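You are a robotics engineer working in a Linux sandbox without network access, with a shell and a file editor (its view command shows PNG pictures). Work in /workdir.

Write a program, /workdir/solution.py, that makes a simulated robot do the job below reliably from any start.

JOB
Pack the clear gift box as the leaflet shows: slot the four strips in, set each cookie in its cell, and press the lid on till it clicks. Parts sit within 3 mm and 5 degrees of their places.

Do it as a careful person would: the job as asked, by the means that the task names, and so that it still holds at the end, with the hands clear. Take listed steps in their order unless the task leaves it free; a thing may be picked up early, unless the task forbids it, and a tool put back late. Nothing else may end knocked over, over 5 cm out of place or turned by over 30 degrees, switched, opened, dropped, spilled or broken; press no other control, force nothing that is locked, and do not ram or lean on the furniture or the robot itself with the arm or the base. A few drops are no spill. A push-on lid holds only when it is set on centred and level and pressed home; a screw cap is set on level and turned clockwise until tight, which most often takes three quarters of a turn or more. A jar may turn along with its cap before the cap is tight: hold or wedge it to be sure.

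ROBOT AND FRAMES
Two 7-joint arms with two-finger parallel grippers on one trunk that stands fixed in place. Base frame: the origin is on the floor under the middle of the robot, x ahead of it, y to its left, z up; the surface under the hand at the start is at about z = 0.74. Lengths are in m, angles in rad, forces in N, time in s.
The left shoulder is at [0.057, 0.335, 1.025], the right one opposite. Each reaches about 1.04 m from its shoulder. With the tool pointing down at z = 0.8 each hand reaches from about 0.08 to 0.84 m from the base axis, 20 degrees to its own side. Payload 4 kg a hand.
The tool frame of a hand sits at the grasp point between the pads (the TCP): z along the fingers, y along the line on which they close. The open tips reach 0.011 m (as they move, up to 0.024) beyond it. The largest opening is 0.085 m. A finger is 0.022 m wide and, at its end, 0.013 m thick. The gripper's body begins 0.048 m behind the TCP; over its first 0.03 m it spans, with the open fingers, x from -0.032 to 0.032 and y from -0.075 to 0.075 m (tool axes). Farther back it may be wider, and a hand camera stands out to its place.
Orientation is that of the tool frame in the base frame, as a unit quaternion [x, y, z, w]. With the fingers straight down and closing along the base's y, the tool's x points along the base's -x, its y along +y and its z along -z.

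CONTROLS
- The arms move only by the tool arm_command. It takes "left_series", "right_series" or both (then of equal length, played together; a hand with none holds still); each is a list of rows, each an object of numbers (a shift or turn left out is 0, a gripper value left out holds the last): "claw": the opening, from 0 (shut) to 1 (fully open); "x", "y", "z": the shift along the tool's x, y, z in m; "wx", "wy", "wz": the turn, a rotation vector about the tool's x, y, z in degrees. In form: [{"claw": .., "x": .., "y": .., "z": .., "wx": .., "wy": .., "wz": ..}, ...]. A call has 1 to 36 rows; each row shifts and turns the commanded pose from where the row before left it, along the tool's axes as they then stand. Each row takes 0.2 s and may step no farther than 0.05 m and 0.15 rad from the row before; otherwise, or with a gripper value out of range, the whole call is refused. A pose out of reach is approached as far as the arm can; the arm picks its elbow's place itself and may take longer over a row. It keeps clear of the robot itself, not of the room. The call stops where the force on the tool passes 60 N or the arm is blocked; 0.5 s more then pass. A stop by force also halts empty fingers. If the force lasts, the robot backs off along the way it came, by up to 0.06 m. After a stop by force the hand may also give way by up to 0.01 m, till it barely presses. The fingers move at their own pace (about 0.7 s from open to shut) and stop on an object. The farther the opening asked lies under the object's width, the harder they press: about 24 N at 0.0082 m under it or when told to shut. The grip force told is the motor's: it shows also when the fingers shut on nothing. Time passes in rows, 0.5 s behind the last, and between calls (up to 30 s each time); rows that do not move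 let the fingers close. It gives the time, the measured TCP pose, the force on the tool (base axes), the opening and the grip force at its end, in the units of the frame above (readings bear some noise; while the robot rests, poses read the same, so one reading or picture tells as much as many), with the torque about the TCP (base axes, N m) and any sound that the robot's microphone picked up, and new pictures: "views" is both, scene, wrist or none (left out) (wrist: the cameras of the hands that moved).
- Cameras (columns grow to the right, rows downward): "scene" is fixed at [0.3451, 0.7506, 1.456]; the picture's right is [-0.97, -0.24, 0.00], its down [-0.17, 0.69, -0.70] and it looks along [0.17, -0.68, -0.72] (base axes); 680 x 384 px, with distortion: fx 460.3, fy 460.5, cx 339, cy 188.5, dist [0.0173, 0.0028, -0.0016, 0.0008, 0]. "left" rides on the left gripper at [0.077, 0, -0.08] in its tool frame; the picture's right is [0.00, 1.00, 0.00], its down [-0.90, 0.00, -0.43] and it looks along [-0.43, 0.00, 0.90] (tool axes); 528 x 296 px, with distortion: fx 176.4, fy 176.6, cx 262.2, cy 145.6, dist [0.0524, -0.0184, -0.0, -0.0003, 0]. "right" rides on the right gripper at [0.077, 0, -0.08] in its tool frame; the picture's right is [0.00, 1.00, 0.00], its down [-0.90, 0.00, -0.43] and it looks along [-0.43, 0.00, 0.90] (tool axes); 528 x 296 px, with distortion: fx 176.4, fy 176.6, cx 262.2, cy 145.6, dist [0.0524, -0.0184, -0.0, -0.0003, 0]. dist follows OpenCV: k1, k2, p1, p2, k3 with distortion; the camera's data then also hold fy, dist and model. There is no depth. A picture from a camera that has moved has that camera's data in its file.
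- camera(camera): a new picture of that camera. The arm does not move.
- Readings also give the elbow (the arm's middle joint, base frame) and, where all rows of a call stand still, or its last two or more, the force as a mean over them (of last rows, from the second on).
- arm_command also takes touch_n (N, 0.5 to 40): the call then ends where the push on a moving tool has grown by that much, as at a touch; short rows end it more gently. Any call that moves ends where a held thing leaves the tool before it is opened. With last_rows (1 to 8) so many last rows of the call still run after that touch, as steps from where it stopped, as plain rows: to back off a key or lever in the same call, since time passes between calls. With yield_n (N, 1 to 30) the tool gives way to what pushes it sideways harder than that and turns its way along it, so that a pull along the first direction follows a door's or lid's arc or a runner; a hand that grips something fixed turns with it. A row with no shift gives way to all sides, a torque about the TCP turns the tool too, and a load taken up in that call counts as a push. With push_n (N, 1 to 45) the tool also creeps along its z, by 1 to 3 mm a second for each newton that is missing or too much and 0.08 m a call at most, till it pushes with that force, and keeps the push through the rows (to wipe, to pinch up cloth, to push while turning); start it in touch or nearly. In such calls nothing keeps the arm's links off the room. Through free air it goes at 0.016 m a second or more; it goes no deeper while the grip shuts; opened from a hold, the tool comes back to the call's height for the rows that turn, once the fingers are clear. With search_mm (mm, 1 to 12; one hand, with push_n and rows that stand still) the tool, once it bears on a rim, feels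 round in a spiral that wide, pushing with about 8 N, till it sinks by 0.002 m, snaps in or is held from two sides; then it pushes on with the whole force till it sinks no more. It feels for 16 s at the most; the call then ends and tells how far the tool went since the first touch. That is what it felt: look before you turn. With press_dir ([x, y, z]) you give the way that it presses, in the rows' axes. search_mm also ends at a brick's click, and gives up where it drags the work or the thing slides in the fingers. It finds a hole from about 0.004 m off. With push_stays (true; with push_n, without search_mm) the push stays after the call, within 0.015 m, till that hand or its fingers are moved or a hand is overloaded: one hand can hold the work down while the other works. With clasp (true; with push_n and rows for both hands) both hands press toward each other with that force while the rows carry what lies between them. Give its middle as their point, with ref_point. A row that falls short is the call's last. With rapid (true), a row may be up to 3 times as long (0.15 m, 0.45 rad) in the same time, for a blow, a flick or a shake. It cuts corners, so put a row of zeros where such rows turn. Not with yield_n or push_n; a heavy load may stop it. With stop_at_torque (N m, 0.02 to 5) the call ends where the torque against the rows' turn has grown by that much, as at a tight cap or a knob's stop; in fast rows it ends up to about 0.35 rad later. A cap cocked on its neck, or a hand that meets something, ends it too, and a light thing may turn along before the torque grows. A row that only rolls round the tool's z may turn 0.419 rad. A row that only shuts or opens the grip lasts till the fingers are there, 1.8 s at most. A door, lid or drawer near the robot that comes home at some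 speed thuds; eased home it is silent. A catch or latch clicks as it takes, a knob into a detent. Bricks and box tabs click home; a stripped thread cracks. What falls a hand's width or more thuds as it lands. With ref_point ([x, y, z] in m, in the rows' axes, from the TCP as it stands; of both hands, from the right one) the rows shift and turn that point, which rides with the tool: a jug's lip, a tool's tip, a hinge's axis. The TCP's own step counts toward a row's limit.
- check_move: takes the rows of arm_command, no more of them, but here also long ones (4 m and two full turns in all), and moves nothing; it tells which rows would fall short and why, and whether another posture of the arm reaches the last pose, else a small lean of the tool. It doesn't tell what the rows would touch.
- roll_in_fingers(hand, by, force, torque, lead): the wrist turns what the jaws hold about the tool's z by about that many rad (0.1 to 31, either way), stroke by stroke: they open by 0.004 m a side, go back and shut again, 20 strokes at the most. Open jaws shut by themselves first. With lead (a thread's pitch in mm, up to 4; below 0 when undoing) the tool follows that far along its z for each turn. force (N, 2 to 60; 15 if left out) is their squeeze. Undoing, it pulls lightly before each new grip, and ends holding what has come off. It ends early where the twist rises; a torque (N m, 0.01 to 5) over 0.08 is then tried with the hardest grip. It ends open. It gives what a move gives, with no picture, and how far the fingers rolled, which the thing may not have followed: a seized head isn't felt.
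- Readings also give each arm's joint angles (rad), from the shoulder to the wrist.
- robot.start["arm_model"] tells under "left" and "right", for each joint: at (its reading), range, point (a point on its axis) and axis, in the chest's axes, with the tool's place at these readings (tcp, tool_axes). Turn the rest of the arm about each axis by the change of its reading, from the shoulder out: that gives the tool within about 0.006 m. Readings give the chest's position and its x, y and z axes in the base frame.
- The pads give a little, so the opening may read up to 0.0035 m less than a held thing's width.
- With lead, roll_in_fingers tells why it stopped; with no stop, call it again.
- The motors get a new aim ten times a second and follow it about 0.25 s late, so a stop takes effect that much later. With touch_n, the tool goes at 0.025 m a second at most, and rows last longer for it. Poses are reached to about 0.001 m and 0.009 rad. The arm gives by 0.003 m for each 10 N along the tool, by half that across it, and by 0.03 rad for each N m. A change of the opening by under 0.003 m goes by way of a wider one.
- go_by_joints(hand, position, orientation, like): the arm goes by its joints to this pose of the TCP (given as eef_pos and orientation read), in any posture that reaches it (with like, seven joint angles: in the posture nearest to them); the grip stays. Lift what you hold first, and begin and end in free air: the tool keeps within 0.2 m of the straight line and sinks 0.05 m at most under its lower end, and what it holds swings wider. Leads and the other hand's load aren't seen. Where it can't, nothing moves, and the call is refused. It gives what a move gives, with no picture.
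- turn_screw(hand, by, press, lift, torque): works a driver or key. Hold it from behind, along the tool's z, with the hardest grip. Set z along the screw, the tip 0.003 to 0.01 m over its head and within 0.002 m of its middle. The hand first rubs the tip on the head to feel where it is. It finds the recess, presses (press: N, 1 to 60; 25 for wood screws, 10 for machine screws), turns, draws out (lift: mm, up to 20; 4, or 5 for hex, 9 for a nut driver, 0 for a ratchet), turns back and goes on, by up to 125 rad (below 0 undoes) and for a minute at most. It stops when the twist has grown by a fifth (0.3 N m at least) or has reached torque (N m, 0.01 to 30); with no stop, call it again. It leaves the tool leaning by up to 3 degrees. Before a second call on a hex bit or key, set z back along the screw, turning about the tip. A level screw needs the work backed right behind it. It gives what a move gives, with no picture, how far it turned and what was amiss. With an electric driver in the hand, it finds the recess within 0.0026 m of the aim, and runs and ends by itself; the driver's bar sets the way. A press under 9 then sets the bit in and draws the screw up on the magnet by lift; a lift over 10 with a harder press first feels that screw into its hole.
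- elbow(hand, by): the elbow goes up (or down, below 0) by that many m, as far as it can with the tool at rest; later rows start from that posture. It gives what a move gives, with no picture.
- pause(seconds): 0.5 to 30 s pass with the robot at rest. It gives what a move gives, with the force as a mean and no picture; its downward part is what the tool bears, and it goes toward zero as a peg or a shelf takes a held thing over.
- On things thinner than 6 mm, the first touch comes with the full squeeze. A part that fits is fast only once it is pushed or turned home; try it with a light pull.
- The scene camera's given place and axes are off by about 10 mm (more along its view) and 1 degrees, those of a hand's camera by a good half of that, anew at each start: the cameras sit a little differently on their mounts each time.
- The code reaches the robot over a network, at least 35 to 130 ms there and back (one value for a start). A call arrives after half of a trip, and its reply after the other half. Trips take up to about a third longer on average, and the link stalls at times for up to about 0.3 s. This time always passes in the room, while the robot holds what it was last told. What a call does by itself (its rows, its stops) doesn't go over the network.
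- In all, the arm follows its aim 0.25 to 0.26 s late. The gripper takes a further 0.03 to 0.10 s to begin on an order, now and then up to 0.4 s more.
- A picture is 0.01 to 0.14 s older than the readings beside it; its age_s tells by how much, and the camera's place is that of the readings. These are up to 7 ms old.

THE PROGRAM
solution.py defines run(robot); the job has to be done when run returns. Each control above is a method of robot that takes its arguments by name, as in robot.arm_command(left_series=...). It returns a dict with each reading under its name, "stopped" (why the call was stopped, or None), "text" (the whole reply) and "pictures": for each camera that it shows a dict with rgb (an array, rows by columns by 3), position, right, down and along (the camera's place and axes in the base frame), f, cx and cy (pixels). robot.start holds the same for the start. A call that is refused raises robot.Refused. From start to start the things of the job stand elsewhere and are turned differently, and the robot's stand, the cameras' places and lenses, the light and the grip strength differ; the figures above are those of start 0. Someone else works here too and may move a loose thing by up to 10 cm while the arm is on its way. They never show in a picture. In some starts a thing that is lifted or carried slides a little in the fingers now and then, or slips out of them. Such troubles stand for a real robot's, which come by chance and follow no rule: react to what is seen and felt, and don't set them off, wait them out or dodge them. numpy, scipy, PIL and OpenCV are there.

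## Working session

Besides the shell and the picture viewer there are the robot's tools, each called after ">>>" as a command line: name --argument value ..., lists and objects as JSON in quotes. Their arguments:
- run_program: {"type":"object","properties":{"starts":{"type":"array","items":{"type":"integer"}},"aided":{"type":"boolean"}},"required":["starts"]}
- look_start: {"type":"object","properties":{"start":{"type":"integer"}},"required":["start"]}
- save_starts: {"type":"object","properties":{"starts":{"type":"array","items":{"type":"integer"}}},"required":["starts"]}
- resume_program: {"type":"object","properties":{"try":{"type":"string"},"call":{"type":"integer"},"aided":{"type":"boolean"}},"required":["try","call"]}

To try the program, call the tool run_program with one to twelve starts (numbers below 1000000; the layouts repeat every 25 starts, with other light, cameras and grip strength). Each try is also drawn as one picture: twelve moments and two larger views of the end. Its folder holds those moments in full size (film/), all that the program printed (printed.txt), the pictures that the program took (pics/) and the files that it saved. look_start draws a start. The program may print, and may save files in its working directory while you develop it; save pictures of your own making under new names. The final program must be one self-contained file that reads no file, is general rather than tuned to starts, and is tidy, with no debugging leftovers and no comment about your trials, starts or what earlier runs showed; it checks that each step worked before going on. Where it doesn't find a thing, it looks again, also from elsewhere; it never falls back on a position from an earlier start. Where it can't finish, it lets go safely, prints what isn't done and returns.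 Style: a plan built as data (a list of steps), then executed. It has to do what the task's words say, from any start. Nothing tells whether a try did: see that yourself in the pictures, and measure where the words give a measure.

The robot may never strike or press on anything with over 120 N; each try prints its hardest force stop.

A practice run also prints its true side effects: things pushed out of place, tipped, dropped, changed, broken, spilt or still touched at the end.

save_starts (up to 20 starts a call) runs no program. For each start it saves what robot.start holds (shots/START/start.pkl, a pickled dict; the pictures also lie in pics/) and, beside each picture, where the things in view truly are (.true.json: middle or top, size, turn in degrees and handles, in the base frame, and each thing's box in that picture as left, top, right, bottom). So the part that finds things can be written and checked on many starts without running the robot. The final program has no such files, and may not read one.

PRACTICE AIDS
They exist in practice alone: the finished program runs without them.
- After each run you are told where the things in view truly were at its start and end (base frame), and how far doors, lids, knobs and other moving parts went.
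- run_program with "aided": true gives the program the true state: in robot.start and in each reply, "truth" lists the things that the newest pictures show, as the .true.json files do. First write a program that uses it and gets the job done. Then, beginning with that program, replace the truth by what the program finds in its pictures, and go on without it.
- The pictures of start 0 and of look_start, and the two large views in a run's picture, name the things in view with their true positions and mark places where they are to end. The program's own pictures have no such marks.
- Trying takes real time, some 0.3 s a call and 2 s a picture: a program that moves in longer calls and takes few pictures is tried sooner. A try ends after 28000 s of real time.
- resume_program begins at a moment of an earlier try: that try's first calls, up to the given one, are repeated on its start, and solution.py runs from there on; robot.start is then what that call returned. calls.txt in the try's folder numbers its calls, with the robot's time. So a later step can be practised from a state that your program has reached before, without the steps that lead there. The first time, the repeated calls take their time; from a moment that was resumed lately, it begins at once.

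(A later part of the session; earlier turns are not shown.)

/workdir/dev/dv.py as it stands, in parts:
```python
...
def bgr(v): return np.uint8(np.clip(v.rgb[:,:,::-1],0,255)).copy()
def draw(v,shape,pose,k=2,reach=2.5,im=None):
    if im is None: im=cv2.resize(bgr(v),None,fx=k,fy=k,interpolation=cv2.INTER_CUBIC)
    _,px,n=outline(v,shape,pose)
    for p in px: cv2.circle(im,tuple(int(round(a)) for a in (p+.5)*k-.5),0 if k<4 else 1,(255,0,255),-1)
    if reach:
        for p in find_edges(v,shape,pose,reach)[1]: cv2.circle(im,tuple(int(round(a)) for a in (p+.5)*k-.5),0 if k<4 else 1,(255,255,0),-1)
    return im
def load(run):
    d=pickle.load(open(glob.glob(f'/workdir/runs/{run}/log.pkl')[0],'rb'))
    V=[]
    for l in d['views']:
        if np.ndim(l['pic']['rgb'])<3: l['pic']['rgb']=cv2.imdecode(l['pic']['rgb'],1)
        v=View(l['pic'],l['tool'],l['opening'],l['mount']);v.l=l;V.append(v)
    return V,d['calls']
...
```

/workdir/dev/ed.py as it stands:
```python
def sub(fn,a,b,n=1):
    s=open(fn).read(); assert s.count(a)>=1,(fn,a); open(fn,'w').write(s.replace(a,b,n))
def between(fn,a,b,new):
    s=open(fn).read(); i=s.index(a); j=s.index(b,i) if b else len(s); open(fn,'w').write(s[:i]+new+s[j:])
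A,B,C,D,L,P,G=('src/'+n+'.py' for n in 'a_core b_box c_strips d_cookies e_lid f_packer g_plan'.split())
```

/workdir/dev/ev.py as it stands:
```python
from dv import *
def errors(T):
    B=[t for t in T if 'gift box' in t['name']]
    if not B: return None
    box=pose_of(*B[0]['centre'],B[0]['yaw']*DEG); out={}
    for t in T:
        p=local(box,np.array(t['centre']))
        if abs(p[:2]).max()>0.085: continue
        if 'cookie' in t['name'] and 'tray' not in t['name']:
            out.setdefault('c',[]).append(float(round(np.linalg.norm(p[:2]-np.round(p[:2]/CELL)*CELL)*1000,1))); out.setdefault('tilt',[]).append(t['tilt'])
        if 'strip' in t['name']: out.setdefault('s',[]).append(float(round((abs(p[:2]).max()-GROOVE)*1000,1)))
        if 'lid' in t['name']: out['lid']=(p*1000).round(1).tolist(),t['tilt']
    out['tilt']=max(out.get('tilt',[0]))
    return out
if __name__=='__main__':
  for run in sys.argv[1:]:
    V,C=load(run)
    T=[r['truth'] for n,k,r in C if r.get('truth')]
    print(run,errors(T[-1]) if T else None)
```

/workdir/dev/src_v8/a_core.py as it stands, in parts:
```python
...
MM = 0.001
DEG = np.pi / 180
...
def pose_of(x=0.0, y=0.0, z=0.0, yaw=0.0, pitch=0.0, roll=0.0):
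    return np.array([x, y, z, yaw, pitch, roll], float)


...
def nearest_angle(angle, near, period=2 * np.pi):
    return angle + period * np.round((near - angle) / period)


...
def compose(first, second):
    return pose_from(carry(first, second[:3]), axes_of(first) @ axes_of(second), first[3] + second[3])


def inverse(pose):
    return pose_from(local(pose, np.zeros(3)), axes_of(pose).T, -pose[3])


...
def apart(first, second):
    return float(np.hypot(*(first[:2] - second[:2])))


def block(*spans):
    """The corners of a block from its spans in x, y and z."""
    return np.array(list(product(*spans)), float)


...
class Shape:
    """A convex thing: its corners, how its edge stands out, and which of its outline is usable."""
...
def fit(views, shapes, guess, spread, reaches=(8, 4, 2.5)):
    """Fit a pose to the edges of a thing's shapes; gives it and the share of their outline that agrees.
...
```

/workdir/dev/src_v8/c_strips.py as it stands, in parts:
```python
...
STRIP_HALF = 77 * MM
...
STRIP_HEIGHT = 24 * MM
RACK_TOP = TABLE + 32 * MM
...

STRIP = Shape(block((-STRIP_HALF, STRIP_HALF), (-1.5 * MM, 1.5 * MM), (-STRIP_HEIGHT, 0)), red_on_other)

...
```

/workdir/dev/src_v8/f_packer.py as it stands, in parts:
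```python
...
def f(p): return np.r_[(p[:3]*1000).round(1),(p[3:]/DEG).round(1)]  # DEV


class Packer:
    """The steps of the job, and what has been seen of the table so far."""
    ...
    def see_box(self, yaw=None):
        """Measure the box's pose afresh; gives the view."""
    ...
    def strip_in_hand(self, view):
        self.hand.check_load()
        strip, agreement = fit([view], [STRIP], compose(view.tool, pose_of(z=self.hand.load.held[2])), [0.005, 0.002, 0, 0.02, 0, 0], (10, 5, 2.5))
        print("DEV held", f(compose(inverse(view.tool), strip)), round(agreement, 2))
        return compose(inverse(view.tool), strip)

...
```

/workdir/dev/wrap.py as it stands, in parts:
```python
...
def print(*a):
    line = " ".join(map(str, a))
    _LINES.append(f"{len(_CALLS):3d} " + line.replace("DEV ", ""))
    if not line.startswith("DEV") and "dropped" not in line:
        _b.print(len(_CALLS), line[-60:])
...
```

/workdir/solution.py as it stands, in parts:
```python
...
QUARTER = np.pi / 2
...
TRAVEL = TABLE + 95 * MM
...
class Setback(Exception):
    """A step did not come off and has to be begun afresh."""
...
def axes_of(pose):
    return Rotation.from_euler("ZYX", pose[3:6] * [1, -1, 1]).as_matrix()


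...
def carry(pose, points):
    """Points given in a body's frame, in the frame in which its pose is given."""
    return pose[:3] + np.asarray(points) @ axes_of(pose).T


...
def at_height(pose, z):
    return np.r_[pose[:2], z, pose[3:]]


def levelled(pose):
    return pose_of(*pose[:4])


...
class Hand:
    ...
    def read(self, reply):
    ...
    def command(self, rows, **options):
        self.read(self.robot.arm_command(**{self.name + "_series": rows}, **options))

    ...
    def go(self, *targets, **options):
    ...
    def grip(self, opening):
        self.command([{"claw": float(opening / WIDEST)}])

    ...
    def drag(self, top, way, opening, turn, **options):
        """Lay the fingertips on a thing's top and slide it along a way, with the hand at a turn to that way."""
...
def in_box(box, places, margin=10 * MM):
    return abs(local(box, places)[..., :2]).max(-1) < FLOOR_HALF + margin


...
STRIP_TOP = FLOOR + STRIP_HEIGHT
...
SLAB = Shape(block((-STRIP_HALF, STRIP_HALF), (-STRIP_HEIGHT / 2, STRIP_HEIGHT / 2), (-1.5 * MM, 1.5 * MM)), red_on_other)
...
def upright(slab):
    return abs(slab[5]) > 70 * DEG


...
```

```bash
cd /workdir/dev; python ev.py $(cd ../runs; ls -d 036_*) | cut -c1-170; for r in 2011 2013; do echo == $r; grep -E "entry|home|held|stands|box|calib|pressed|not go|grip strip" ../runs/036_start$r/dev.txt | sed 's/  */ /g' | head -n 52 | cut -c1-110; done
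```

```text
036_start2000 {'s': [-0.5, -0.6, -0.5, 0.4], 'c': [1.4, 0.7, 1.4, 1.4, 0.9, 1.8, 1.6, 1.0, 1.5], 'tilt': 0, 'lid': ([0.0, 0.0, 29.0], 0)}
036_start2001 {'s': [0.4, -0.6, 0.4, -0.6], 'c': [2.0, 1.3, 1.0, 0.7, 0.3, 0.4, 1.0, 1.5, 1.8], 'tilt': 0, 'lid': ([0.0, 0.0, 29.0], 0)}
036_start2002 {'tilt': 0}
036_start2004 {'s': [0.7, -0.6, -0.6, -0.2], 'c': [0.0, 1.2, 0.2, 1.6, 1.2, 0.9, 0.3, 1.1, 1.3], 'tilt': 0, 'lid': ([0.0, 0.0, 29.0], 0)}
036_start2007 {'s': [0.5, -0.6, 0.4, -0.5], 'c': [1.0, 1.2, 1.2, 1.1, 1.2, 1.1, 0.4, 0.4, 1.2], 'tilt': 0, 'lid': ([0.0, 0.0, 29.0], 0)}
036_start2008 {'s': [-0.3, 0.7, 0.7, -0.4], 'c': [0.0, 0.6, 0.5, 0.6, 0.6, 1.4, 1.0, 0.4, 1.4], 'tilt': 0, 'lid': ([0.0, 0.0, 29.0], 0)}
036_start2009 {'s': [-0.3, 0.7, 0.7, -0.3], 'c': [0.0, 0.7, 0.8, 1.4, 1.7, 0.3, 2.0, 2.0, 0.7], 'tilt': 0, 'lid': ([0.0, 0.0, 29.0], 0)}
036_start2010 {'s': [-0.4, 0.5, -0.4, -0.5], 'c': [2.0, 2.4, 0.4, 1.3, 1.3, 0.9, 0.5, 1.5, 0.9], 'tilt': 0, 'lid': ([0.0, 0.0, 29.0], 0)}
036_start2011 {'s': [-0.6, 0.4, -0.6, 0.4], 'c': [1.4, 0.7, 1.3, 0.7, 1.3, 1.8, 1.3, 1.0, 0.4], 'tilt': 0, 'lid': ([0.0, 0.0, 29.0], 0)}
036_start2012 {'s': [-0.5, 0.6, -0.5, 0.5], 'c': [1.4, 0.7, 1.4, 1.2, 1.0, 0.9, 0.5, 1.5, 1.4], 'tilt': 0, 'lid': ([0.0, 0.0, 29.0], 0)}
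036_start2013 {'s': [-0.9, 0.3, -0.9, -0.1], 'c': [1.0, 1.1, 0.1, 0.9, 2.0, 1.1, 1.4, 1.3, 0.1], 'tilt': 0, 'lid': ([0.0, 0.0, 29.0], 0)}
036_start2015 {'s': [-1.1, 1.1, 0.1, -0.1], 'c': [1.4, 2.1, 1.5, 0.2, 0.9, 1.3, 2.1, 1.1, 1.2], 'tilt': 0, 'lid': ([0.0, 0.0, 29.0], 0)}
== 2011
 22 calib right [ 502.2 184.5 743.5 -112.9 -0. 0. ] [ -4.1 -3.9 -0.7 -15. 5.2 6.8] 0.97
 22 done measure the right camera on the box
 39 calib left [ 502.2 184.4 743.4 -110.4 -0. 0. ] [-10.1 6.7 1.1 4.8 1.2 2.5] 0.98
 39 done measure the left camera on the box
 53 grip strip [ 0.1 -0. -9. -0. -0. -0. ] 0.0026 [0.2 0.3 2.1]
 56 box [0.1 0.1 0. 0.6] 0.98 0.98 0.98
 56 held [-0.5 -0.6 -9. -0.7 -0. 0. ] 0.53
 58 held [-0.5 -0.7 -9. -0.8 -0. 0. ] 0.51
 58 stands [ 0.3 0.3 -0.1] 0.98
 60 entry [ 0.4 0.4 26.3 0.2 -0.2 -0.1] False
 61 home [-0.5 0.4 1. 0.3 0.3 -0.2] [0. 1. 0.3]
 65 pressed 0.3 [-0.1 0.1 0.9]
 71 grip strip [ 0.1 0.1 -9. 0. -0. 0. ] 0.0029 [0.2 0. 0.2]
 74 box [-1.6 0.4 0. 16.3] 0.98 0.98 0.98
 74 held [-0.6 -0.6 -9. -0.7 -0. 0. ] 0.56
 76 held [-0.6 -0.8 -9. -0.8 -0. 0. ] 0.52
 76 stands [-0. 1.3 0. ] 1.0
 78 entry [-0.8 0.3 26.2 -0.1 0.2 -0.2] False
 79 home [ 0.5 -0.3 -0.3 -0.2 0. -0.2] [0. 0.1 0.4]
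 83 pressed -0.2 [-0.5 -0.3 2.3]
 89 grip strip [ 0. -0.1 -9.4 0. 0. -0. ] 0.003 [0.2 0. 0.7]
 92 box [-0.7 -0.1 0. 12.1] 0.97 0.97 0.97
 92 held [-0.7 -1.3 -9.4 -1.1 -0. -0. ] 0.48
 94 held [-0.8 -1.4 -9.4 -1.3 -0. -0. ] 0.52
 94 stands [ 0.4 -0.4 -0.1] 0.9
 96 entry [ 0.4 0.5 27.3 -0.1 -0.1 -0. ] False
 97 home [-0. 0.2 19.5 -0.2 0.5 0. ] [0.4 0.1 0.6]
 99 entry [-0.6 0.1 26.4 -0.2 -0.1 0.3] False
100 home [ 0.1 0.2 20.2 -0.1 -0.1 0.2] [0.1 0.2 0.6]
102 entry [ 0.5 -0.3 27. -0.1 -0.1 0.2] False
103 home [ 1.1 -0.6 19.9 -0.1 0.2 0.1] [-0.7 -0.1 1.9]
105 entry [-0.2 -0. 26.7 -0.1 -0. 0.1] False
106 home [-0.4 -0.1 20.1 -0.1 0.1 0.1] [0.9 0. 0.5]
108 entry [ 0.1 -0.7 26.4 -0.1 -0. 0.1] False
109 home [-0.4 0.7 20.1 -0.1 0.1 0.1] [-0.1 0.4 0.1]
111 entry [ 0.9 0.7 27.7 -0.1 -0. 0.1] False
112 home [ 1.1 -0.5 19.3 -0.1 -0. 0.1] [ 0. -0.3 -0.3]
114 entry [-2.2 -0. 32.7 -0.1 -0.1 0.1] True
116 entry [ 0.3 0.1 26.3 -0.1 -0. 0.1] False
117 home [ 1.2 -0.6 9.9 -0.1 -0. 0.1] [-0.4 0.1 -0.6]
119 entry [-1. 0.2 31.8 -0.1 -0. 0.1] True
121 entry [ 2.3 0.6 32. -0.1 0.1 0.1] True
123 entry [-1.5 0.7 31.7 -0.1 -0. 0.1] True
129 slot in the left strip, notches down: the strip does not go into its grooves
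144 grip strip [-0.1 0.1 -9.1 0. 0. 0. ] 0.0029 [ 0.8 -0.7 -0.5]
147 box [-0. 0.6 0. -1.3] 0.97 0.97 0.97
147 held [-1.4 -1.2 -9.1 -1.1 -0. -0. ] 0.43
149 held [-1.5 -1.4 -9.1 -1.4 -0. -0. ] 0.51
149 stands [ 0.2 -0.2 -0. ] 0.89
151 entry [-0.3 0.3 27.5 0.1 0. -0.1] False
152 home [-0.7 0.5 20.4 0.1 0. -0.1] [0.2 0.3 0.5]
154 entry [-0.4 0.5 26.9 0.1 0. -0.1] False
== 2013
 26 calib right [ 532.8 196.8 743.4 -123.1 -0. 0. ] [ 9. -4.6 -9.7 -8.1 -1.5 0.6] 0.98
 26 done measure the right camera on the box
 43 calib left [ 532.8 196.7 743.3 -124.5 -0. 0. ] [-1.6 -7.5 1.5 -1.2 2. 2.3] 0.97
 43 done measure the left camera on the box
 51 grip strip [-0.2 -0.2 -9.1 0. 0. 0. ] 0.0028 [ 0.5 -1.3 0.8]
 54 box [ 0.1 0. 0. -1. ] 0.98 0.98 0.98
 54 held [-0.2 2.2 -9.1 1.6 -0. 0. ] 0.47
 56 held [-0.3 2.1 -9.1 1.5 -0. 0. ] 0.48
 56 stands [0.1 0.2 0. ] 0.98
 58 entry [-0.3 -0.4 24.3 0.1 -0. 0.2] False
 59 home [ 0.9 -0.3 18.5 0.1 0.4 -0.2] [0.7 0.2 2.1]
 61 entry [ 0.6 0.5 27.4 0.1 -0. 0.2] False
 62 home [ 0.8 -0.8 18.6 0.1 0.1 -0.2] [0.2 1. 0.4]
 64 entry [-0.4 0.9 25.4 0.1 0.1 -0.2] False
 65 home [-0.1 0.2 17.2 0.1 0.6 -0.2] [-1. 0.6 -0.9]
 67 entry [ 0.3 -1.5 32.7 0.1 -0.2 -0. ] True
 69 entry [-0.4 -0.4 26.6 0.1 -0.2 -0.1] False
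 70 home [ 0.6 0. 0.3 0.1 -0.5 -0. ] [0.3 0.6 0.1]
 74 pressed 0.8 [-0.9 0.5 1.3]
 80 grip strip [-0.3 -0.2 -8.9 -0. -0. 0. ] 0.0031 [-0.5 1.1 -0.2]
 83 box [ 2.6 -0.7 0. -28.4] 0.99 0.99 0.99
 83 held [-0.8 1.7 -8.9 1.1 0. 0. ] 0.51
 85 held [-0.9 2.1 -8.9 1.5 -0. -0. ] 0.46
 85 stands [-0.2 1.3 0.1] 1.0
 87 entry [-0.6 -1. 30.4 -0.1 -0.2 -0. ] True
 89 entry [ 0.2 0.4 26.4 -0.1 -0.2 -0. ] False
 90 home [ 0.6 1.1 19.5 -0.1 -0.2 -0. ] [0.6 0.3 0.9]
 92 entry [ 0.3 0.7 25.7 -0.1 -0.2 -0. ] False
 93 home [ 0.7 -0.4 18.8 -0.1 -0.2 -0. ] [-0.2 0.2 -0.6]
 95 entry [-0.1 -1.1 27.3 -0.1 -0.2 -0. ] False
 96 home [-0.6 -1.3 18. -0.1 -0.2 -0. ] [-0.5 0.4 -0.2]
 98 entry [ 0.1 0.3 26.5 -0.1 -0.2 -0. ] False
 99 home [ 0.1 0.4 17.2 -0.1 0.2 -0.1] [-0.4 -0.5 0.6]
101 entry [ 0.1 0.9 26.6 -0.1 -0.1 0.2] False
102 home [ 0.6 1.2 16.6 -0.1 0.3 0. ] [ 0.4 -0.4 -0.4]
104 entry [-0.6 -1.5 34.5 -0.2 0.3 0. ] True
106 entry [ 0.5 1.8 25.8 -0.2 -0.1 -0.3] False
107 home [ 0.3 1.3 16.4 -0.2 0. -0.2] [0.4 0.6 0.2]
109 entry [-0. -1. 26.9 -0.2 0.1 -0.1] False
110 home [ 0.6 -0.4 15. -0.2 0.1 -0.1] [-0.3 0.7 0.4]
112 entry [ 0.4 2.2 27.6 -0.2 0.1 -0.1] False
113 home [ 0.6 1.7 25.3 -0.1 0.2 -0.3] [ 1. -0.1 0.5]
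115 entry [-0.1 -1.7 27.2 -0.1 -0.1 0.1] False
116 home [-0. -1.5 12.5 -0.1 0.4 -0. ] [0.3 0.2 0.1]
122 slot in the far strip, notches up: the strip does not go into its grooves
137 grip strip [ 0.4 0.2 -8.7 0. 0. 0. ] 0.0026 [0. 0.9 1.1]
140 box [-0.1 0.5 0. -2.3] 0.98 0.98 0.98
140 held [ 1. 1.5 -8.7 1. -0. 0. ] 0.45
142 held [ 1.1 1.8 -8.7 1.3 -0. -0. ] 0.49
142 stands [-0.1 1.4 0.1] 0.99
144 entry [-0.1 0.5 27.5 -0. -0.2 -0.1] False
145 home [ 0.2 0.4 19.4 -0.1 0.2 -0.1] [-1. -0.3 0.7]
```

```bash
cd /workdir/dev; for d in ../runs/033_* ../runs/036_*; do echo "$(basename $d) $(grep 'calib left' $d/dev.txt | tail -1 | sed 's/.*\] \[//; s/\].*//; s/  */ /g' | awk '{print $1,$2,$3}') | $(grep ' held ' $d/dev.txt | sed 's/[][]/ /g' | awk 'NR%2==0 && NR<=8 {printf "%s %s %s a%s; ",$3,$4,$6,$9}') entries $(grep -c entry $d/dev.txt)"; done
cat > t17.py <<'E'
from ev import *
ims=[]
for run,n in (('036_start2011',94),('036_start2013',85),('036_start2000',None)):
    V,C=load(run)
    v=[v for v in V if v.l['n']==n][0] if n else [v for v in V if v.l['where'][-1]=='slot_strip'][0]
    pose=compose(v.tool,pose_of(z=-9*MM))
    im=draw(v,STRIP,pose,k=4,reach=10)
    ims.append(im[:,850:1250])
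cv2.imwrite('o1.png',np.hstack(ims))
E
python t17.py
```

```text
033_start67 2.7 1.7 -6.5 | -0.1 0.3 -0.2 a0.97; 0.5 0.3 -0.1 a1.0; 0.3 -0. -0.4 a0.88; 0.4 -0.1 -0.4 a0.86;  entries 4
033_start68 4.1 -4.2 -7.2 | 0.3 0.1 -0.1 a0.59; 0.6 0. -0.1 a0.55; -0.2 0.7 0.3 a0.7; 0.5 0.6 0.4 a0.71;  entries 4
033_start69 -2.5 2.8 -7.2 | -0.8 0.4 -0.2 a0.74; 0.1 0.4 -0.1 a0.69; 0.2 0.3 -0.1 a0.92; 0.3 0.3 -0.1 a0.88;  entries 5
033_start70 1.1 -1.1 -5.7 | 0.3 -0. -0.1 a0.81; -0.4 0. -0.1 a0.82; -0.7 0.2 -0. a0.96; -0.4 0.4 0.2 a0.97;  entries 4
033_start71 -5.1 3.6 8.1 | 0.3 0.3 -0.2 a0.93; -0.1 0.3 -0.2 a0.87; -0.7 0.3 -0.1 a0.86; 0.3 0.2 -0.2 a0.97;  entries 5
033_start78 0.1 1.2 3.7 | -0.6 0.7 -0.1 a0.76; -1.5 0.5 -0.1 a0.94; 0.2 0.4 -0.1 a0.98; 0.2 0.4 -0.2 a0.95;  entries 4
033_start89 6.1 -0.6 -12.9 | 1. 0.1 -0.2 a0.96; -0.1 0.3 -0.1 a0.95; 0.2 0.2 -0.2 a0.98; 0.9 0.2 -0.1 a0.97;  entries 5
033_start91 -5.3 3.3 9.1 | 0.3 0.7 -0. a0.53; 0.2 0.7 -0. a0.49; -0.3 0.5 0.2 a0.61; -0.5 0.3 -0.3 a0.66;  entries 4
036_start2000 2.3 3.3 1.7 | -0.1 0.4 -0. a0.84; 0.6 0.4 -0.1 a0.83; -0.1 0.2 -0.2 a0.98; 0.6 0. -0.3 a0.97;  entries 6
036_start2001 7.3 -1.7 -5.5 | -0.1 0.2 -0.2 a0.96; -0. 0.2 -0.2 a0.98; 0. 0.3 -0. a0.96; -0.4 0.3 -0. a0.98;  entries 4
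036_start2002 -1.3 1.8 2.3 |  entries 0
036_start2004 1.5 -1.2 2.3 | -0.5 0.1 -0.1 a0.95; -0.2 0.1 -0.1 a0.97; -0.8 0.2 -0. a0.97; -0.5 0.2 -0.1 a0.98;  entries 5
036_start2007 -0.1 4.8 10. | -0.1 0.4 0.1 a0.6; -0.1 0.4 0. a0.62; -0.9 0.4 0.2 a0.73; -0. -0.5 -0.7 a0.65;  entries 6
036_start2008 0.5 -0.5 3.5 | 1. 0.3 -0. a0.99; -0.7 0.3 0. a0.97; 0.5 0.4 0.1 a0.96; 0.5 0.3 -0. a0.95;  entries 5
036_start2009 -3.5 -0.6 5.9 | -0.2 0.1 0.2 a0.84; 0.7 0. 0.1 a0.98; 0.8 0.1 0.2 a0.93; in the strip, athe;  entries 6
036_start2010 -0.3 7.5 1.1 | -0.1 -0.7 -0.9 a0.49; 1.2 -0.9 -1.1 a0.5; -0. -1.9 -1.9 a0.47; 1.4 -1.7 -1.6 a0.42;  entries 53
036_start2011 -10.1 6.7 1.1 | -0.5 -0.7 -0.8 a0.51; -0.6 -0.8 -0.8 a0.52; -0.8 -1.4 -1.3 a0.52; -1.5 -1.4 -1.4 a0.51;  entries 19
036_start2012 -3.4 -6.6 -4.9 | 0.1 1.8 1.4 a0.42; 0.3 1.9 1.4 a0.45; 0.4 1.9 1.4 a0.45; -0.5 1.6 1.3 a0.49;  entries 35
036_start2013 -1.6 -7.5 1.5 | -0.3 2.1 1.5 a0.48; -0.9 2.1 1.5 a0.46; 1.1 1.8 1.3 a0.49; 0.7 2.1 1.5 a0.61;  entries 31
036_start2015 -0.2 1.4 -6.3 | 1.4 0.5 0.1 a0.89; 0.3 0.5 0.1 a0.88; -0.4 0.3 0. a0.97; -0.3 0.3 -0. a0.92;  entries 4
```

View /workdir/dev/o1.png

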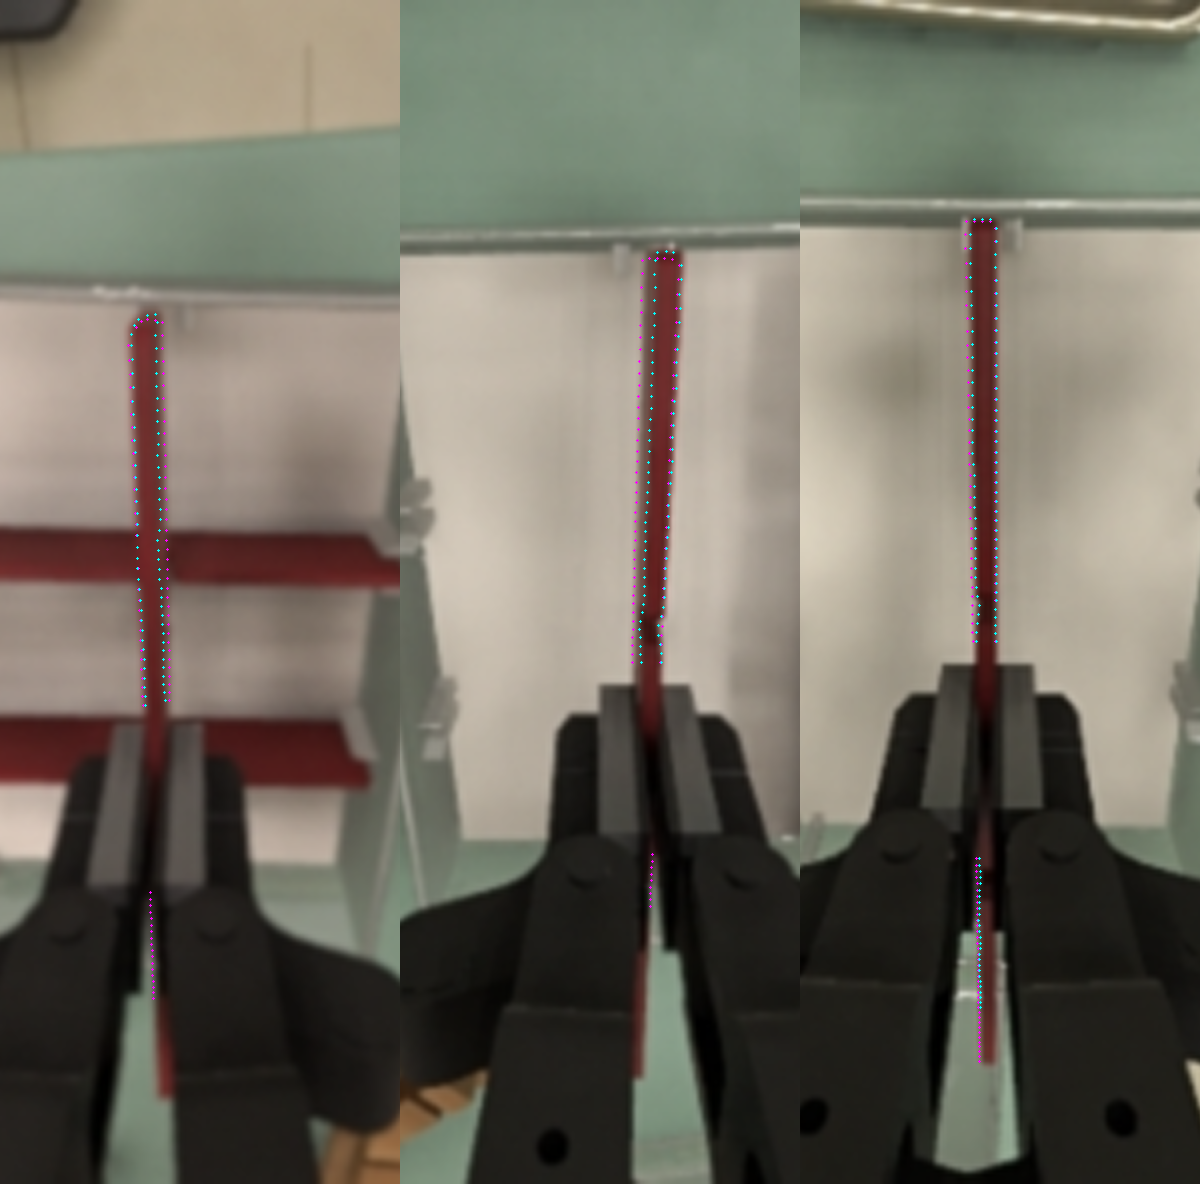

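```bash
cd /workdir/dev; cat > t18.py <<'E'
from ev import *
S=Shape(STRIP.corners,red_on_other,lambda p,e:(p[:,2]>-0.1*MM)|(abs(p[:,1])<1.4*MM))
for run in sys.argv[1:]:
    V,C=load(run)
    R=[];H=[]
    for v in V:
        w=v.l['where']
        if w[-1]=='slot_strip' and len(R)<4:
            g=compose(v.tool,pose_of(z=-9*MM))
            a,aa=fit([v],[S],g,[.005,.002,0,.02,0,0],(10,5,2.5)); b,ba=fit([v],[S],g,[.005,.002,0,0,0,0],(10,5,2.5)); o,_=fit([v],[STRIP],g,[.005,.002,0,.02,0,0],(10,5,2.5))
            a,b,o=[f(compose(inverse(v.tool),p)) for p in (a,b,o)]
            R.append([a[1],a[3],aa,b[0]-o[0],b[1],ba]); m=v.mount
        if w[-1]=='sight_strip' and v.l['truth'] and len(H)<4:
            T=[t for t in v.l['truth'] if 'divider' in t['name']]
            if not T: continue
            t=min(T,key=lambda t:apart(np.array(t['centre']),v.tool))
            g=pose_of(*t['centre'][:2],RACK_TOP,nearest_angle(t['yaw']*DEG,v.tool[3],np.pi))
            r=[]
            for sh in (STRIP,S):
                p,ag=fit([v],[sh],g,[.005,.005,0,.05,0,0],(10,5,2.5)); p=f(compose(inverse(g),p)); r+=[p[0],p[1],p[3],ag]
            H.append(r)
    if R: print(run[4:],(m[:2]*1000).round(0),np.mean(R,0).round(2),'| sight',np.mean(H,0).round(2))
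E
python t18.py $(cd ../runs; ls -d 033_* 036_*) | sed 's/  */ /g'
```

```text
start67 [3. 2.] [ 0.25 -0.13 0.98 0. 0.32 0.95] | sight [-0.07 0.35 -0.35 0.98 -0.07 0.35 -0.34 0.98]
start68 [ 4. -4.] [ 0.02 -0.08 0.81 -0.03 0.1 0.83] | sight [-0.05 0.43 0.18 0.98 -0.08 0.27 0.14 0.98]
start69 [-3. 3.] [ 0.45 -0.17 0.86 -0.05 0.52 0.87] | sight [ 0.45 0.12 -0.22 0.96 0.32 0.12 -0.21 0.96]
start70 [ 1. -1.] [ 0.15 -0.01 0.9 0. 0.15 0.94] | sight [-0.08 0.1 -0.38 0.99 -0.08 0.12 -0.39 0.97]
start71 [-5. 4.] [ 0.38 -0.22 0.83 -0.05 0.52 0.84] | sight [ 0.15 0.08 -0.14 0.99 0.05 0.02 -0.17 0.99]
start78 [0. 1.] [ 0.5 -0.12 0.89 -0.05 0.5 0.87] | sight [ 0.13 0.33 0.24 0.95 -0.03 0.37 0.25 0.94]
start89 [ 6. -1.] [ 0.2 -0.14 0.97 0. 0.3 0.91] | sight [-0.13 0.17 -0.17 0.99 -0.13 0.17 -0.18 0.98]
start91 [-5. 3.] [ 0.7 -0.12 0.64 -0.02 0.75 0.61] | sight [ 0.88 0.12 -0.41 0.94 0.82 -0.1 -0.52 0.88]
start2000 [2. 3.] [ 0.38 -0.21 0.87 0.02 0.48 0.8 ] | sight [-0.25 0.2 -0.11 0.99 -0.23 0.25 -0.08 0.97]
start2001 [ 7. -2.] [ 0.15 -0.09 0.97 -0.02 0.2 0.97] | sight [-0.1 0.27 0.04 0.99 -0.12 0.2 0.02 0.98]
start2004 [ 1. -1.] [ 0.18 -0.09 0.96 0. 0.23 0.95] | sight [-0.1 0. -0.09 0.98 -0.1 0.08 -0.06 0.97]
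start2007 [-0. 5.] [ 0.52 0.1 0.82 -0.02 0.42 0.86] | sight [ 0.2 -0.1 -0.22 0.98 0.08 -0.08 -0.24 0.98]
start2008 [ 1. -0.] [0.32 0.01 0.97 0. 0.3 0.97] | sight [-0.52 0.1 0.17 0.99 -0.52 0.15 0.2 0.99]
start2009 [-4. -1.] [ 0.08 0.15 0.93 -0.07 0.02 0.87] | sight [ 3.7 0.2 -0.4 0.82 3.72 0.48 0.04 0.88]
start2010 [-0. 8.] [0.62 0.26 0.92 0.05 0.35 0.87] | sight [ 2.38 -1.5 0.2 0.87 2.22 -1.6 -0.07 0.91]
start2011 [-10. 7.] [0.45 0.18 0.85 0.22 0.27 0.73] | sight [ 1.25 -0.4 -0.02 0.96 1.12 -0.3 -0. 0.95]
start2012 [-3. -7.] [-0.38 -0.43 0.91 0.2 0.1 0.72] | sight [ 0.18 0.5 -0.3 0.82 0.22 0.28 -0.46 0.96]
start2013 [-2. -7.] [-0.18 -0.4 0.93 0.12 0.2 0.71] | sight [-0.18 0.73 0.05 0.8 -0.15 0.55 -0.07 0.97]
start2015 [-0. 1.] [ 0.4 0.06 0.92 -0.03 0.38 0.95] | sight [-0.22 0.28 0.19 0.97 -0.28 0.28 0.19 0.97]
```

```bash
cd /workdir/dev; cat > e4.py <<'E'
from ed import *
sub(C,'''STRIP = Shape(block((-STRIP_HALF, STRIP_HALF), (-1.5 * MM, 1.5 * MM), (-STRIP_HEIGHT, 0)), red_on_other)''',
'''def top_and_ends(points, eye):
    """At a grazing angle a strip's side mirrors its surroundings, which hides its lower edge."""
    return (points[:, 2] > -0.1 * MM) | (abs(points[:, 1]) < 1.4 * MM)


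STRIP = Shape(block((-STRIP_HALF, STRIP_HALF), (-1.5 * MM, 1.5 * MM), (-STRIP_HEIGHT, 0)), red_on_other, top_and_ends)''')
sub(P,'[0.005, 0.002, 0, 0.02, 0, 0], (10, 5, 2.5))','[0.005, 0.001, 0, 0, 0, 0], (10, 5, 2.5))')
E
python e4.py; sed 's/  */ /g' ../runs/036_start2002/dev.txt | sed -n 6,42p | cut -c1-100
cat > t19.py <<'E'
from ev import *
V,C=load(sys.argv[1])
ims=[]
for n in map(int,sys.argv[2:]):
    v=min(V,key=lambda v:abs(v.l['n']-n)); ims.append(cv2.resize(bgr(v)[:,116:412],None,fx=2,fy=2,interpolation=cv2.INTER_CUBIC))
cv2.imwrite('o1.png',np.hstack(ims))
E
python t19.py 036_start2002 64 100
```

```text
 39 calib left [ 425.7 82.2 743.5 -141.6 -0. 0. ] [ -1.3 1.8 2.3 3.9 1.8 -20.1] 0.99
 39 done measure the left camera on the box
 45 strip [557. 162.7 772. 82.3 -0. 0. ] 0.98
 47 grip strip [ 0.1 -0.2 -8.8 0. 0. -0. ] 0.0027 [0.4 0.5 0. ]
 49 slot in the near strip, notches up: the left arm was stopped: stopped in row 7 (left hand): the 
 58 bar [622.3 153.5 761. 82. 0.1 88.8] 0.86
 58 bar [589.8 158. 760.4 82. -0.1 88.3] 0.9
 58 bar [520.9 145.6 753.7 85.7 -0.4 87.8] 0.69
 58 bar [589.8 158. 760.4 82. -0.1 88.3] 0.9
 64 bar [655.2 148.6 760. 81.9 -0.1 88.6] 0.88
 64 bar [622.7 153. 760.1 82. 0. 88. ] 0.9
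 64 bar [520.5 146.8 753.5 85.6 0.2 -89.3] 0.7
 64 bar [589.2 158.1 761.1 81.9 -0.1 88.3] 0.9
 64 bar [589.2 158.1 761.1 81.9 -0.1 88.3] 0.89
 64 bar [655.2 148.6 760. 81.9 -0.1 88.6] 0.88
 64 bar [620.5 137.1 760. 82. 0.1 88. ] 0.74
 64 room True True 0.03 [0. 0.] [0. 0.28]
 66 strip [520.6 146.1 765.5 85.7 0.2 -0. ] 0.96
 71 slide [21.9 -1.7] -0.9 True
 72 slid [ 22.4 -1.8 -15.5 0. -0. 0. ] [-1.4 0.3 4.2] None
 79 bar [528.2 145.1 742.9 82.4 0.3 -10.3] 0.86
 79 bar [655.5 148.9 759.4 82.1 0.2 87.9] 0.81
 79 bar [622.1 153.8 760.6 82. -0.1 89.2] 0.9
 79 bar [588.6 159. 762.2 82. 0.1 -89. ] 0.85
 79 bar [588.6 159.1 762.2 82. 0.1 -89. ] 0.86
 79 bar [622.2 153.8 760.6 82. -0. 89.3] 0.9
 79 room True -0.055 [0.31 0.62] [0.9 0.51]
 81 slide [-21.8 2.9] 30.2 True
 88 bar [528.3 145. 742. 82.4 0.2 -2.9] 0.86
 88 bar [655.1 148.9 759.6 82.3 0.1 89.4] 0.86
 88 bar [622.9 153.1 759.9 82. -0.1 86.3] 0.87
 88 bar [588.9 158.5 760.8 82.1 -0. -89.1] 0.89
 88 bar [655.2 148.9 759.6 82.3 0.1 89.3] 0.84
 88 room True -0.055 [0.29 0.62] [0.9 0.51]
 90 slide [-21.8 2.9] 32.5 True
 97 bar [528.5 145. 742.5 82.4 0.2 3.2] 0.84
 97 bar [655.1 148.9 759.8 82.2 0.1 89.4] 0.85
```

View /workdir/dev/o1.png

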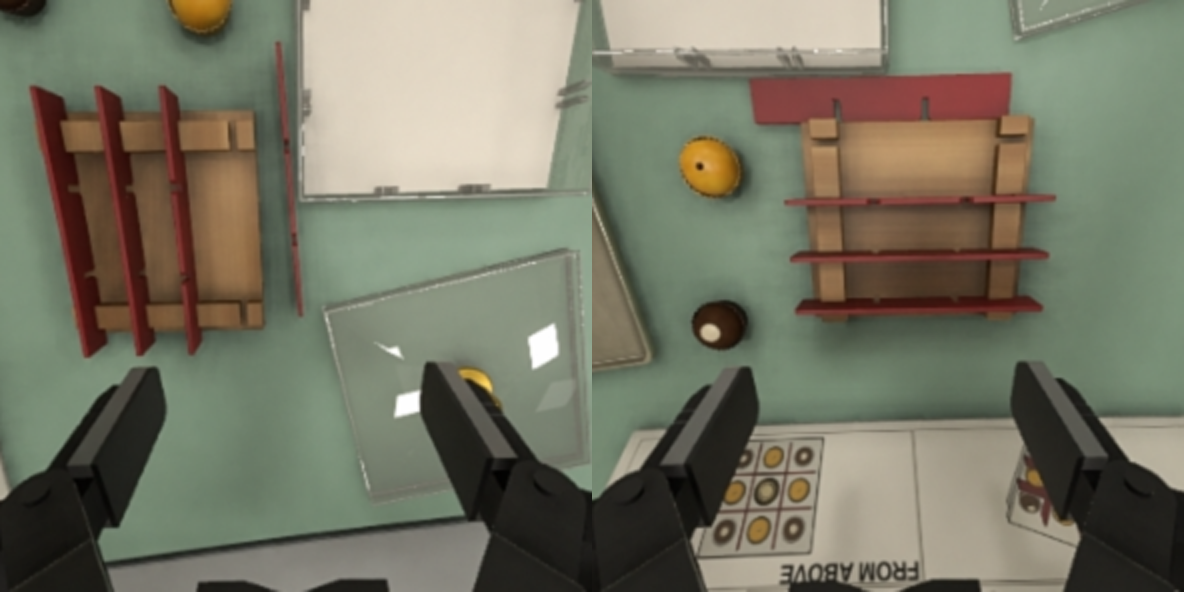

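```bash
cd /workdir/dev; cat > e5.py <<'E'
from ed import *
between(P,'''        right, left = taken.mean(0)
''','''    def pick_fallen_strip''','''        return self.make_room(slab, *taken[:3].mean(0))

    def make_room(self, slab, right, left):
        """Slide the box away from a strip that lies against it, or else the strip toward its freer side."""
        across = axes_of(levelled(slab))[:, 1]
        if slab[2] < STRIP_TOP and in_box(self.box, slab[:3], 30 * MM) and not in_box(self.box, slab[:3], 3 * MM):
            self.hand.drag(self.box, np.copysign(35 * MM, across @ (self.box - slab)[:3]) * across, 0, 0, push_n=4)
            self.see_box()
            return slab
        flat = abs(slab[5]) < 17 * DEG
        way = np.copysign(1, right - left - np.sin(2 * slab[5]) * (not flat)) * across
        length = (7 + 15 * abs(right - left) if flat else 22) * MM
        top = slab + pose_of(*(8 if upright(slab) else 4) * MM * way[:2], carry(pose_of(roll=slab[5]), SLAB.corners)[:, 2].max())
        self.hand.drag(top, length * way, 0, 0, push_n=4)
        return slab + pose_of(*0.7 * length * way[:2])

''')
E
cat ed.py; python e5.py; grep -n "make_room" -A22 src/f_packer.py | sed -n 1,30p
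cat > drop4.py <<'E'


# ---- development: let strips fall beside the box's wall, stop after the strips
PLAN = PLAN[:11]
_dropped = set()
_slot = Packer.pick_strip
def _pick(self, up):
    _slot(self, up)
    k = len(self.strips)
    if k not in _dropped and k in (0, 2):
        _dropped.add(k)
        rng = np.random.default_rng(int(self.box[0] * 1e6) + k)
        hand = self.hand
        box = pose_of(*self.box[:3], nearest_angle(self.box[3], 0, QUARTER))
        spot = compose(box, pose_of(81 * MM + rng.uniform(5, 25) * MM, rng.uniform(10, 60) * MM, 0, QUARTER + rng.normal() * 3 * DEG, 0, rng.choice([0, 0, 5, -5]) * DEG))
        spot[3] = nearest_angle(spot[3], hand.aim[3], np.pi)
        hand.go(at_height(spot, TRAVEL))
        hand.grip(10 * MM)
        hand.command([{}] * 3)
        raise Setback("dropped")
Packer.pick_strip = _pick
E
cat src/*.py wrap.py drop4.py > ../solution.py; python -c "import ast;ast.parse(open('../solution.py').read())"
```

```text
def sub(fn,a,b,n=1):
    s=open(fn).read(); assert s.count(a)>=1,(fn,a); open(fn,'w').write(s.replace(a,b,n))
def between(fn,a,b,new):
    s=open(fn).read(); i=s.index(a); j=s.index(b,i) if b else len(s); open(fn,'w').write(s[:i]+new+s[j:])
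A,B,C,D,L,P,G=('src/'+n+'.py' for n in 'a_core b_box c_strips d_cookies e_lid f_packer g_plan'.split())
155:        return self.make_room(slab, *taken[:3].mean(0))
156-
157:    def make_room(self, slab, right, left):
158-        """Slide the box away from a strip that lies against it, or else the strip toward its freer side."""
159-        across = axes_of(levelled(slab))[:, 1]
160-        if slab[2] < STRIP_TOP and in_box(self.box, slab[:3], 30 * MM) and not in_box(self.box, slab[:3], 3 * MM):
161-            self.hand.drag(self.box, np.copysign(35 * MM, across @ (self.box - slab)[:3]) * across, 0, 0, push_n=4)
162-            self.see_box()
163-            return slab
164-        flat = abs(slab[5]) < 17 * DEG
165-        way = np.copysign(1, right - left - np.sin(2 * slab[5]) * (not flat)) * across
166-        length = (7 + 15 * abs(right - left) if flat else 22) * MM
167-        top = slab + pose_of(*(8 if upright(slab) else 4) * MM * way[:2], carry(pose_of(roll=slab[5]), SLAB.corners)[:, 2].max())
168-        self.hand.drag(top, length * way, 0, 0, push_n=4)
169-        return slab + pose_of(*0.7 * length * way[:2])
170-
171-    def pick_fallen_strip(self, places, up):
172-        """Look from some places for a strip that has fallen, and take it."""
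173-        hand = self.hand
174-        slab = fallen_strip([hand.look_down(place, 0.24) for place in places], self.box, self.strips)
175-        for _ in range(5):
176-            if slab is None:
177-                return None
178-            views = [hand.look_down(compose(levelled(slab), pose_of(y=y)), 0.24) for y in (-0.07, 0.07, 0)]
179-            slab = fallen_strip(views, self.box, self.strips)
```

>>> run_program --starts '[2002,1053,1055,1056,1064,1073,1074]' --aided true

```text
start 2002: the program ran to its end; ended at 755 s after 286 calls; force stops 0; side effects: none; picture: runs/037_start2002/film.png
truly, at the start (base frame, m): clear gift box middle [0.426, 0.082, 0.758], turned -98.0 degrees; red divider strip middle [0.557, 0.163, 0.76], turned -98.0 degrees; red divider strip middle [0.59, 0.158, 0.76], turned -98.0 degrees; red divider strip middle [0.623, 0.154, 0.76], turned -98.0 degrees; red divider strip middle [0.655, 0.15, 0.76], turned -98.0 degrees; white sugar cookie middle [0.494, -0.134, 0.757], turned -116.0 degrees; yellow pineapple cookie middle [0.553, 0.038, 0.753], turned -177.0 degrees; yellow pineapple cookie middle [0.372, -0.233, 0.753], turned 81.0 degrees; yellow pineapple cookie middle [0.768, -0.18, 0.753], turned -115.0 degrees; yellow pineapple cookie middle [0.549, -0.234, 0.753], turned -146.0 degrees; brown cocoa cookie middle [0.368, -0.091, 0.757], turned 46.0 degrees; brown cocoa cookie middle [0.415, -0.153, 0.757], turned 81.0 degrees; brown cocoa cookie middle [0.635, -0.249, 0.753], turned -65.0 degrees; brown cocoa cookie middle [0.651, 0.015, 0.753], turned -39.0 degrees; clear square lid middle [0.419, 0.302, 0.76], turned 5.0 degrees; wooden strip rack middle [0.606, 0.156, 0.749],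 turned -98.0 degrees
truly, at the end (base frame, m): 
286 The box is packed and shut.

start 1053: the program ran to its end; ended at 483 s after 209 calls; force stops 0; side effects: none; picture: runs/037_start1053/film.png
truly, at the start (base frame, m): 
truly, at the end (base frame, m): clear gift box middle [0.496, 0.09, 0.758], turned -100.0 degrees; red divider strip middle [0.471, 0.095, 0.756], turned -100.0 degrees; red divider strip middle [0.523, 0.085, 0.756], turned -100.0 degrees; red divider strip middle [0.502, 0.116, 0.756], turned -10.0 degrees; red divider strip middle [0.492, 0.064, 0.756], turned -10.0 degrees; white sugar cookie middle [0.825, -0.093, 0.753], turned 174.0 degrees; yellow pineapple cookie middle [0.677, 0.078, 0.753], turned -22.0 degrees; yellow pineapple cookie middle [0.896, -0.096, 0.753], turned -136.0 degrees; yellow pineapple cookie middle [0.728, -0.216, 0.753], turned -131.0 degrees; yellow pineapple cookie middle [0.549, -0.14, 0.757], turned -30.0 degrees; brown cocoa cookie middle [0.451, -0.219, 0.753], turned 112.0 degrees; brown cocoa cookie middle [0.78, 0.037, 0.753], turned 14.0 degrees; clear square lid middle [0.541, 0.337, 0.76], turned -24.0 degrees; green dotted ring middle [0.497, -0.503, 0.765], turned -90.0 degrees; cocoa dough round middle [0.488, 0.564, 0.758], turned -90.0 degrees; yellow fluted disc middle [0.497, -0.417, 0.761], turned -90.0 degrees
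209 The box is packed and shut.

start 1055: the program ran to its end; ended at 568 s after 238 calls; force stops 0; side effects: none; picture: runs/037_start1055/film.png
truly, at the start (base frame, m): 
truly, at the end (base frame, m): clear gift box middle [0.33, 0.076, 0.758], turned -92.0 degrees; red divider strip middle [0.304, 0.077, 0.756], turned -92.0 degrees; red divider strip middle [0.357, 0.075, 0.756], turned -92.0 degrees; red divider strip middle [0.331, 0.103, 0.756], turned -2.0 degrees; red divider strip middle [0.329, 0.049, 0.756], turned 178.0 degrees; white sugar cookie middle [0.379, -0.233, 0.753], turned 141.0 degrees; yellow pineapple cookie middle [0.38, -0.141, 0.757], turned 70.0 degrees; yellow pineapple cookie middle [0.291, -0.222, 0.753], turned -82.0 degrees; yellow pineapple cookie middle [0.556, -0.108, 0.757], turned -23.0 degrees; yellow pineapple cookie middle [0.525, -0.229, 0.753], turned 98.0 degrees; brown cocoa cookie middle [0.273, -0.106, 0.753], turned 109.0 degrees; brown cocoa cookie middle [0.597, -0.284, 0.753], turned 112.0 degrees; clear square lid middle [0.379, 0.34, 0.76], turned -122.0 degrees; green dotted ring middle [0.347, -0.503, 0.765], turned -90.0 degrees; yellow fluted disc middle [0.347, -0.417, 0.761], turned -90.0 degrees; cocoa dough round middle [0.338, 0.564, 0.758], turned -90.0 degrees
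238 The box is packed and shut.

start 1056: the program ran to its end; ended at 512 s after 224 calls; force stops 0; side effects: none; picture: runs/037_start1056/film.png
truly, at the start (base frame, m): 
truly, at the end (base frame, m): clear gift box middle [0.375, 0.027, 0.758], turned -94.0 degrees; red divider strip middle [0.349, 0.028, 0.756], turned -94.0 degrees; red divider strip middle [0.402, 0.025, 0.756], turned -94.0 degrees; red divider strip middle [0.377, 0.053, 0.756], turned 176.0 degrees; red divider strip middle [0.373, 0.0, 0.756], turned 176.0 degrees; white sugar cookie middle [0.453, -0.296, 0.753], turned 41.0 degrees; yellow pineapple cookie middle [0.585, -0.185, 0.757], turned -170.0 degrees; yellow pineapple cookie middle [0.463, -0.136, 0.757], turned 42.0 degrees; brown cocoa cookie middle [0.628, -0.301, 0.753], turned 88.0 degrees; brown cocoa cookie middle [0.567, -0.296, 0.753], turned -123.0 degrees; brown cocoa cookie middle [0.472, -0.204, 0.757], turned -11.0 degrees; clear square lid middle [0.414, 0.247, 0.76], turned -81.0 degrees; yellow fluted disc middle [0.397, -0.467, 0.761], turned -90.0 degrees; yellow fluted disc middle [0.397, -0.381, 0.761], turned -90.0 degrees; green dotted ring middle [0.397, -0.553, 0.765], turned -90.0 degrees; yellow fluted disc middle [0.483, -0.467, 0.761], turned -90.0 degrees
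224 The box is packed and shut.

start 1064: the program ran to its end; ended at 1046 s after 568 calls; force stops 0; side effects: none; picture: runs/037_start1064/film.png
truly, at the start (base frame, m): 
truly, at the end (base frame, m): clear gift box middle [0.408, 0.113, 0.758], turned -93.0 degrees; red divider strip middle [0.382, 0.114, 0.756], turned -93.0 degrees; red divider strip middle [0.435, 0.111, 0.756], turned -93.0 degrees; red divider strip middle [0.409, 0.139, 0.756], turned -3.0 degrees; white sugar cookie middle [0.696, -0.138, 0.757], turned -141.0 degrees; yellow pineapple cookie middle [0.436, -0.284, 0.753], turned -32.0 degrees; yellow pineapple cookie middle [0.663, -0.043, 0.753], turned -156.0 degrees; yellow pineapple cookie middle [0.768, -0.128, 0.753], turned 135.0 degrees; yellow pineapple cookie middle [0.427, -0.127, 0.757], turned -44.0 degrees; brown cocoa cookie middle [0.604, -0.137, 0.757], turned 89.0 degrees; brown cocoa cookie middle [0.588, -0.267, 0.753], turned -12.0 degrees; brown cocoa cookie middle [0.595, -0.032, 0.753], turned -166.0 degrees; brown cocoa cookie middle [0.718, -0.3, 0.753], turned 135.0 degrees; clear square lid middle [0.506, 0.299, 0.76], turned 69.0 degrees; cocoa dough round middle [0.438, 0.514, 0.758], turned -90.0 degrees; yellow fluted disc middle [0.447, -0.467, 0.761], turned -90.0 degrees
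22 e the right camera on the box: the views of the box disagree
120 slot in the near strip, notches up: the box has shifted
267 slot in the right strip, notches down: no strip was found
342 slot in the right strip, notches down: no strip was found
417 slot in the right strip, notches down: no strip was found
492 slot in the right strip, notches down: no strip was found
567 slot in the right strip, notches down: no strip was found
568 trip, notches down; press down the right strip, notches down

start 1073: the program ran to its end; ended at 637 s after 265 calls; force stops 0; side effects: none; picture: runs/037_start1073/film.png
truly, at the start (base frame, m): 
truly, at the end (base frame, m): clear gift box middle [0.367, 0.12, 0.758], turned -95.0 degrees; red divider strip middle [0.393, 0.118, 0.756], turned -95.0 degrees; red divider strip middle [0.34, 0.123, 0.756], turned -95.0 degrees; red divider strip middle [0.37, 0.147, 0.756], turned -5.0 degrees; red divider strip middle [0.364, 0.094, 0.756], turned 175.0 degrees; white sugar cookie middle [0.733, -0.041, 0.753], turned -93.0 degrees; yellow pineapple cookie middle [0.317, -0.053, 0.753], turned -20.0 degrees; yellow pineapple cookie middle [0.489, -0.029, 0.757], turned -145.0 degrees; yellow pineapple cookie middle [0.429, -0.094, 0.757], turned 147.0 degrees; brown cocoa cookie middle [0.677, 0.074, 0.753], turned 20.0 degrees; brown cocoa cookie middle [0.55, -0.097, 0.757], turned -49.0 degrees; brown cocoa cookie middle [0.576, 0.083, 0.753], turned -27.0 degrees; clear square lid middle [0.407, 0.364, 0.76], turned -176.0 degrees; green dotted ring middle [0.397, -0.453, 0.765], turned -90.0 degrees; yellow fluted disc middle [0.397, -0.367, 0.761], turned -90.0 degrees; white guide ring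 middle [0.483, -0.453, 0.761], turned -90.0 degrees
265 The box is packed and shut.

start 1074: the program ran to its end; ended at 608 s after 242 calls; force stops 0; side effects: none; picture: runs/037_start1074/film.png
truly, at the start (base frame, m): 
truly, at the end (base frame, m): 
242 The box is packed and shut.
```

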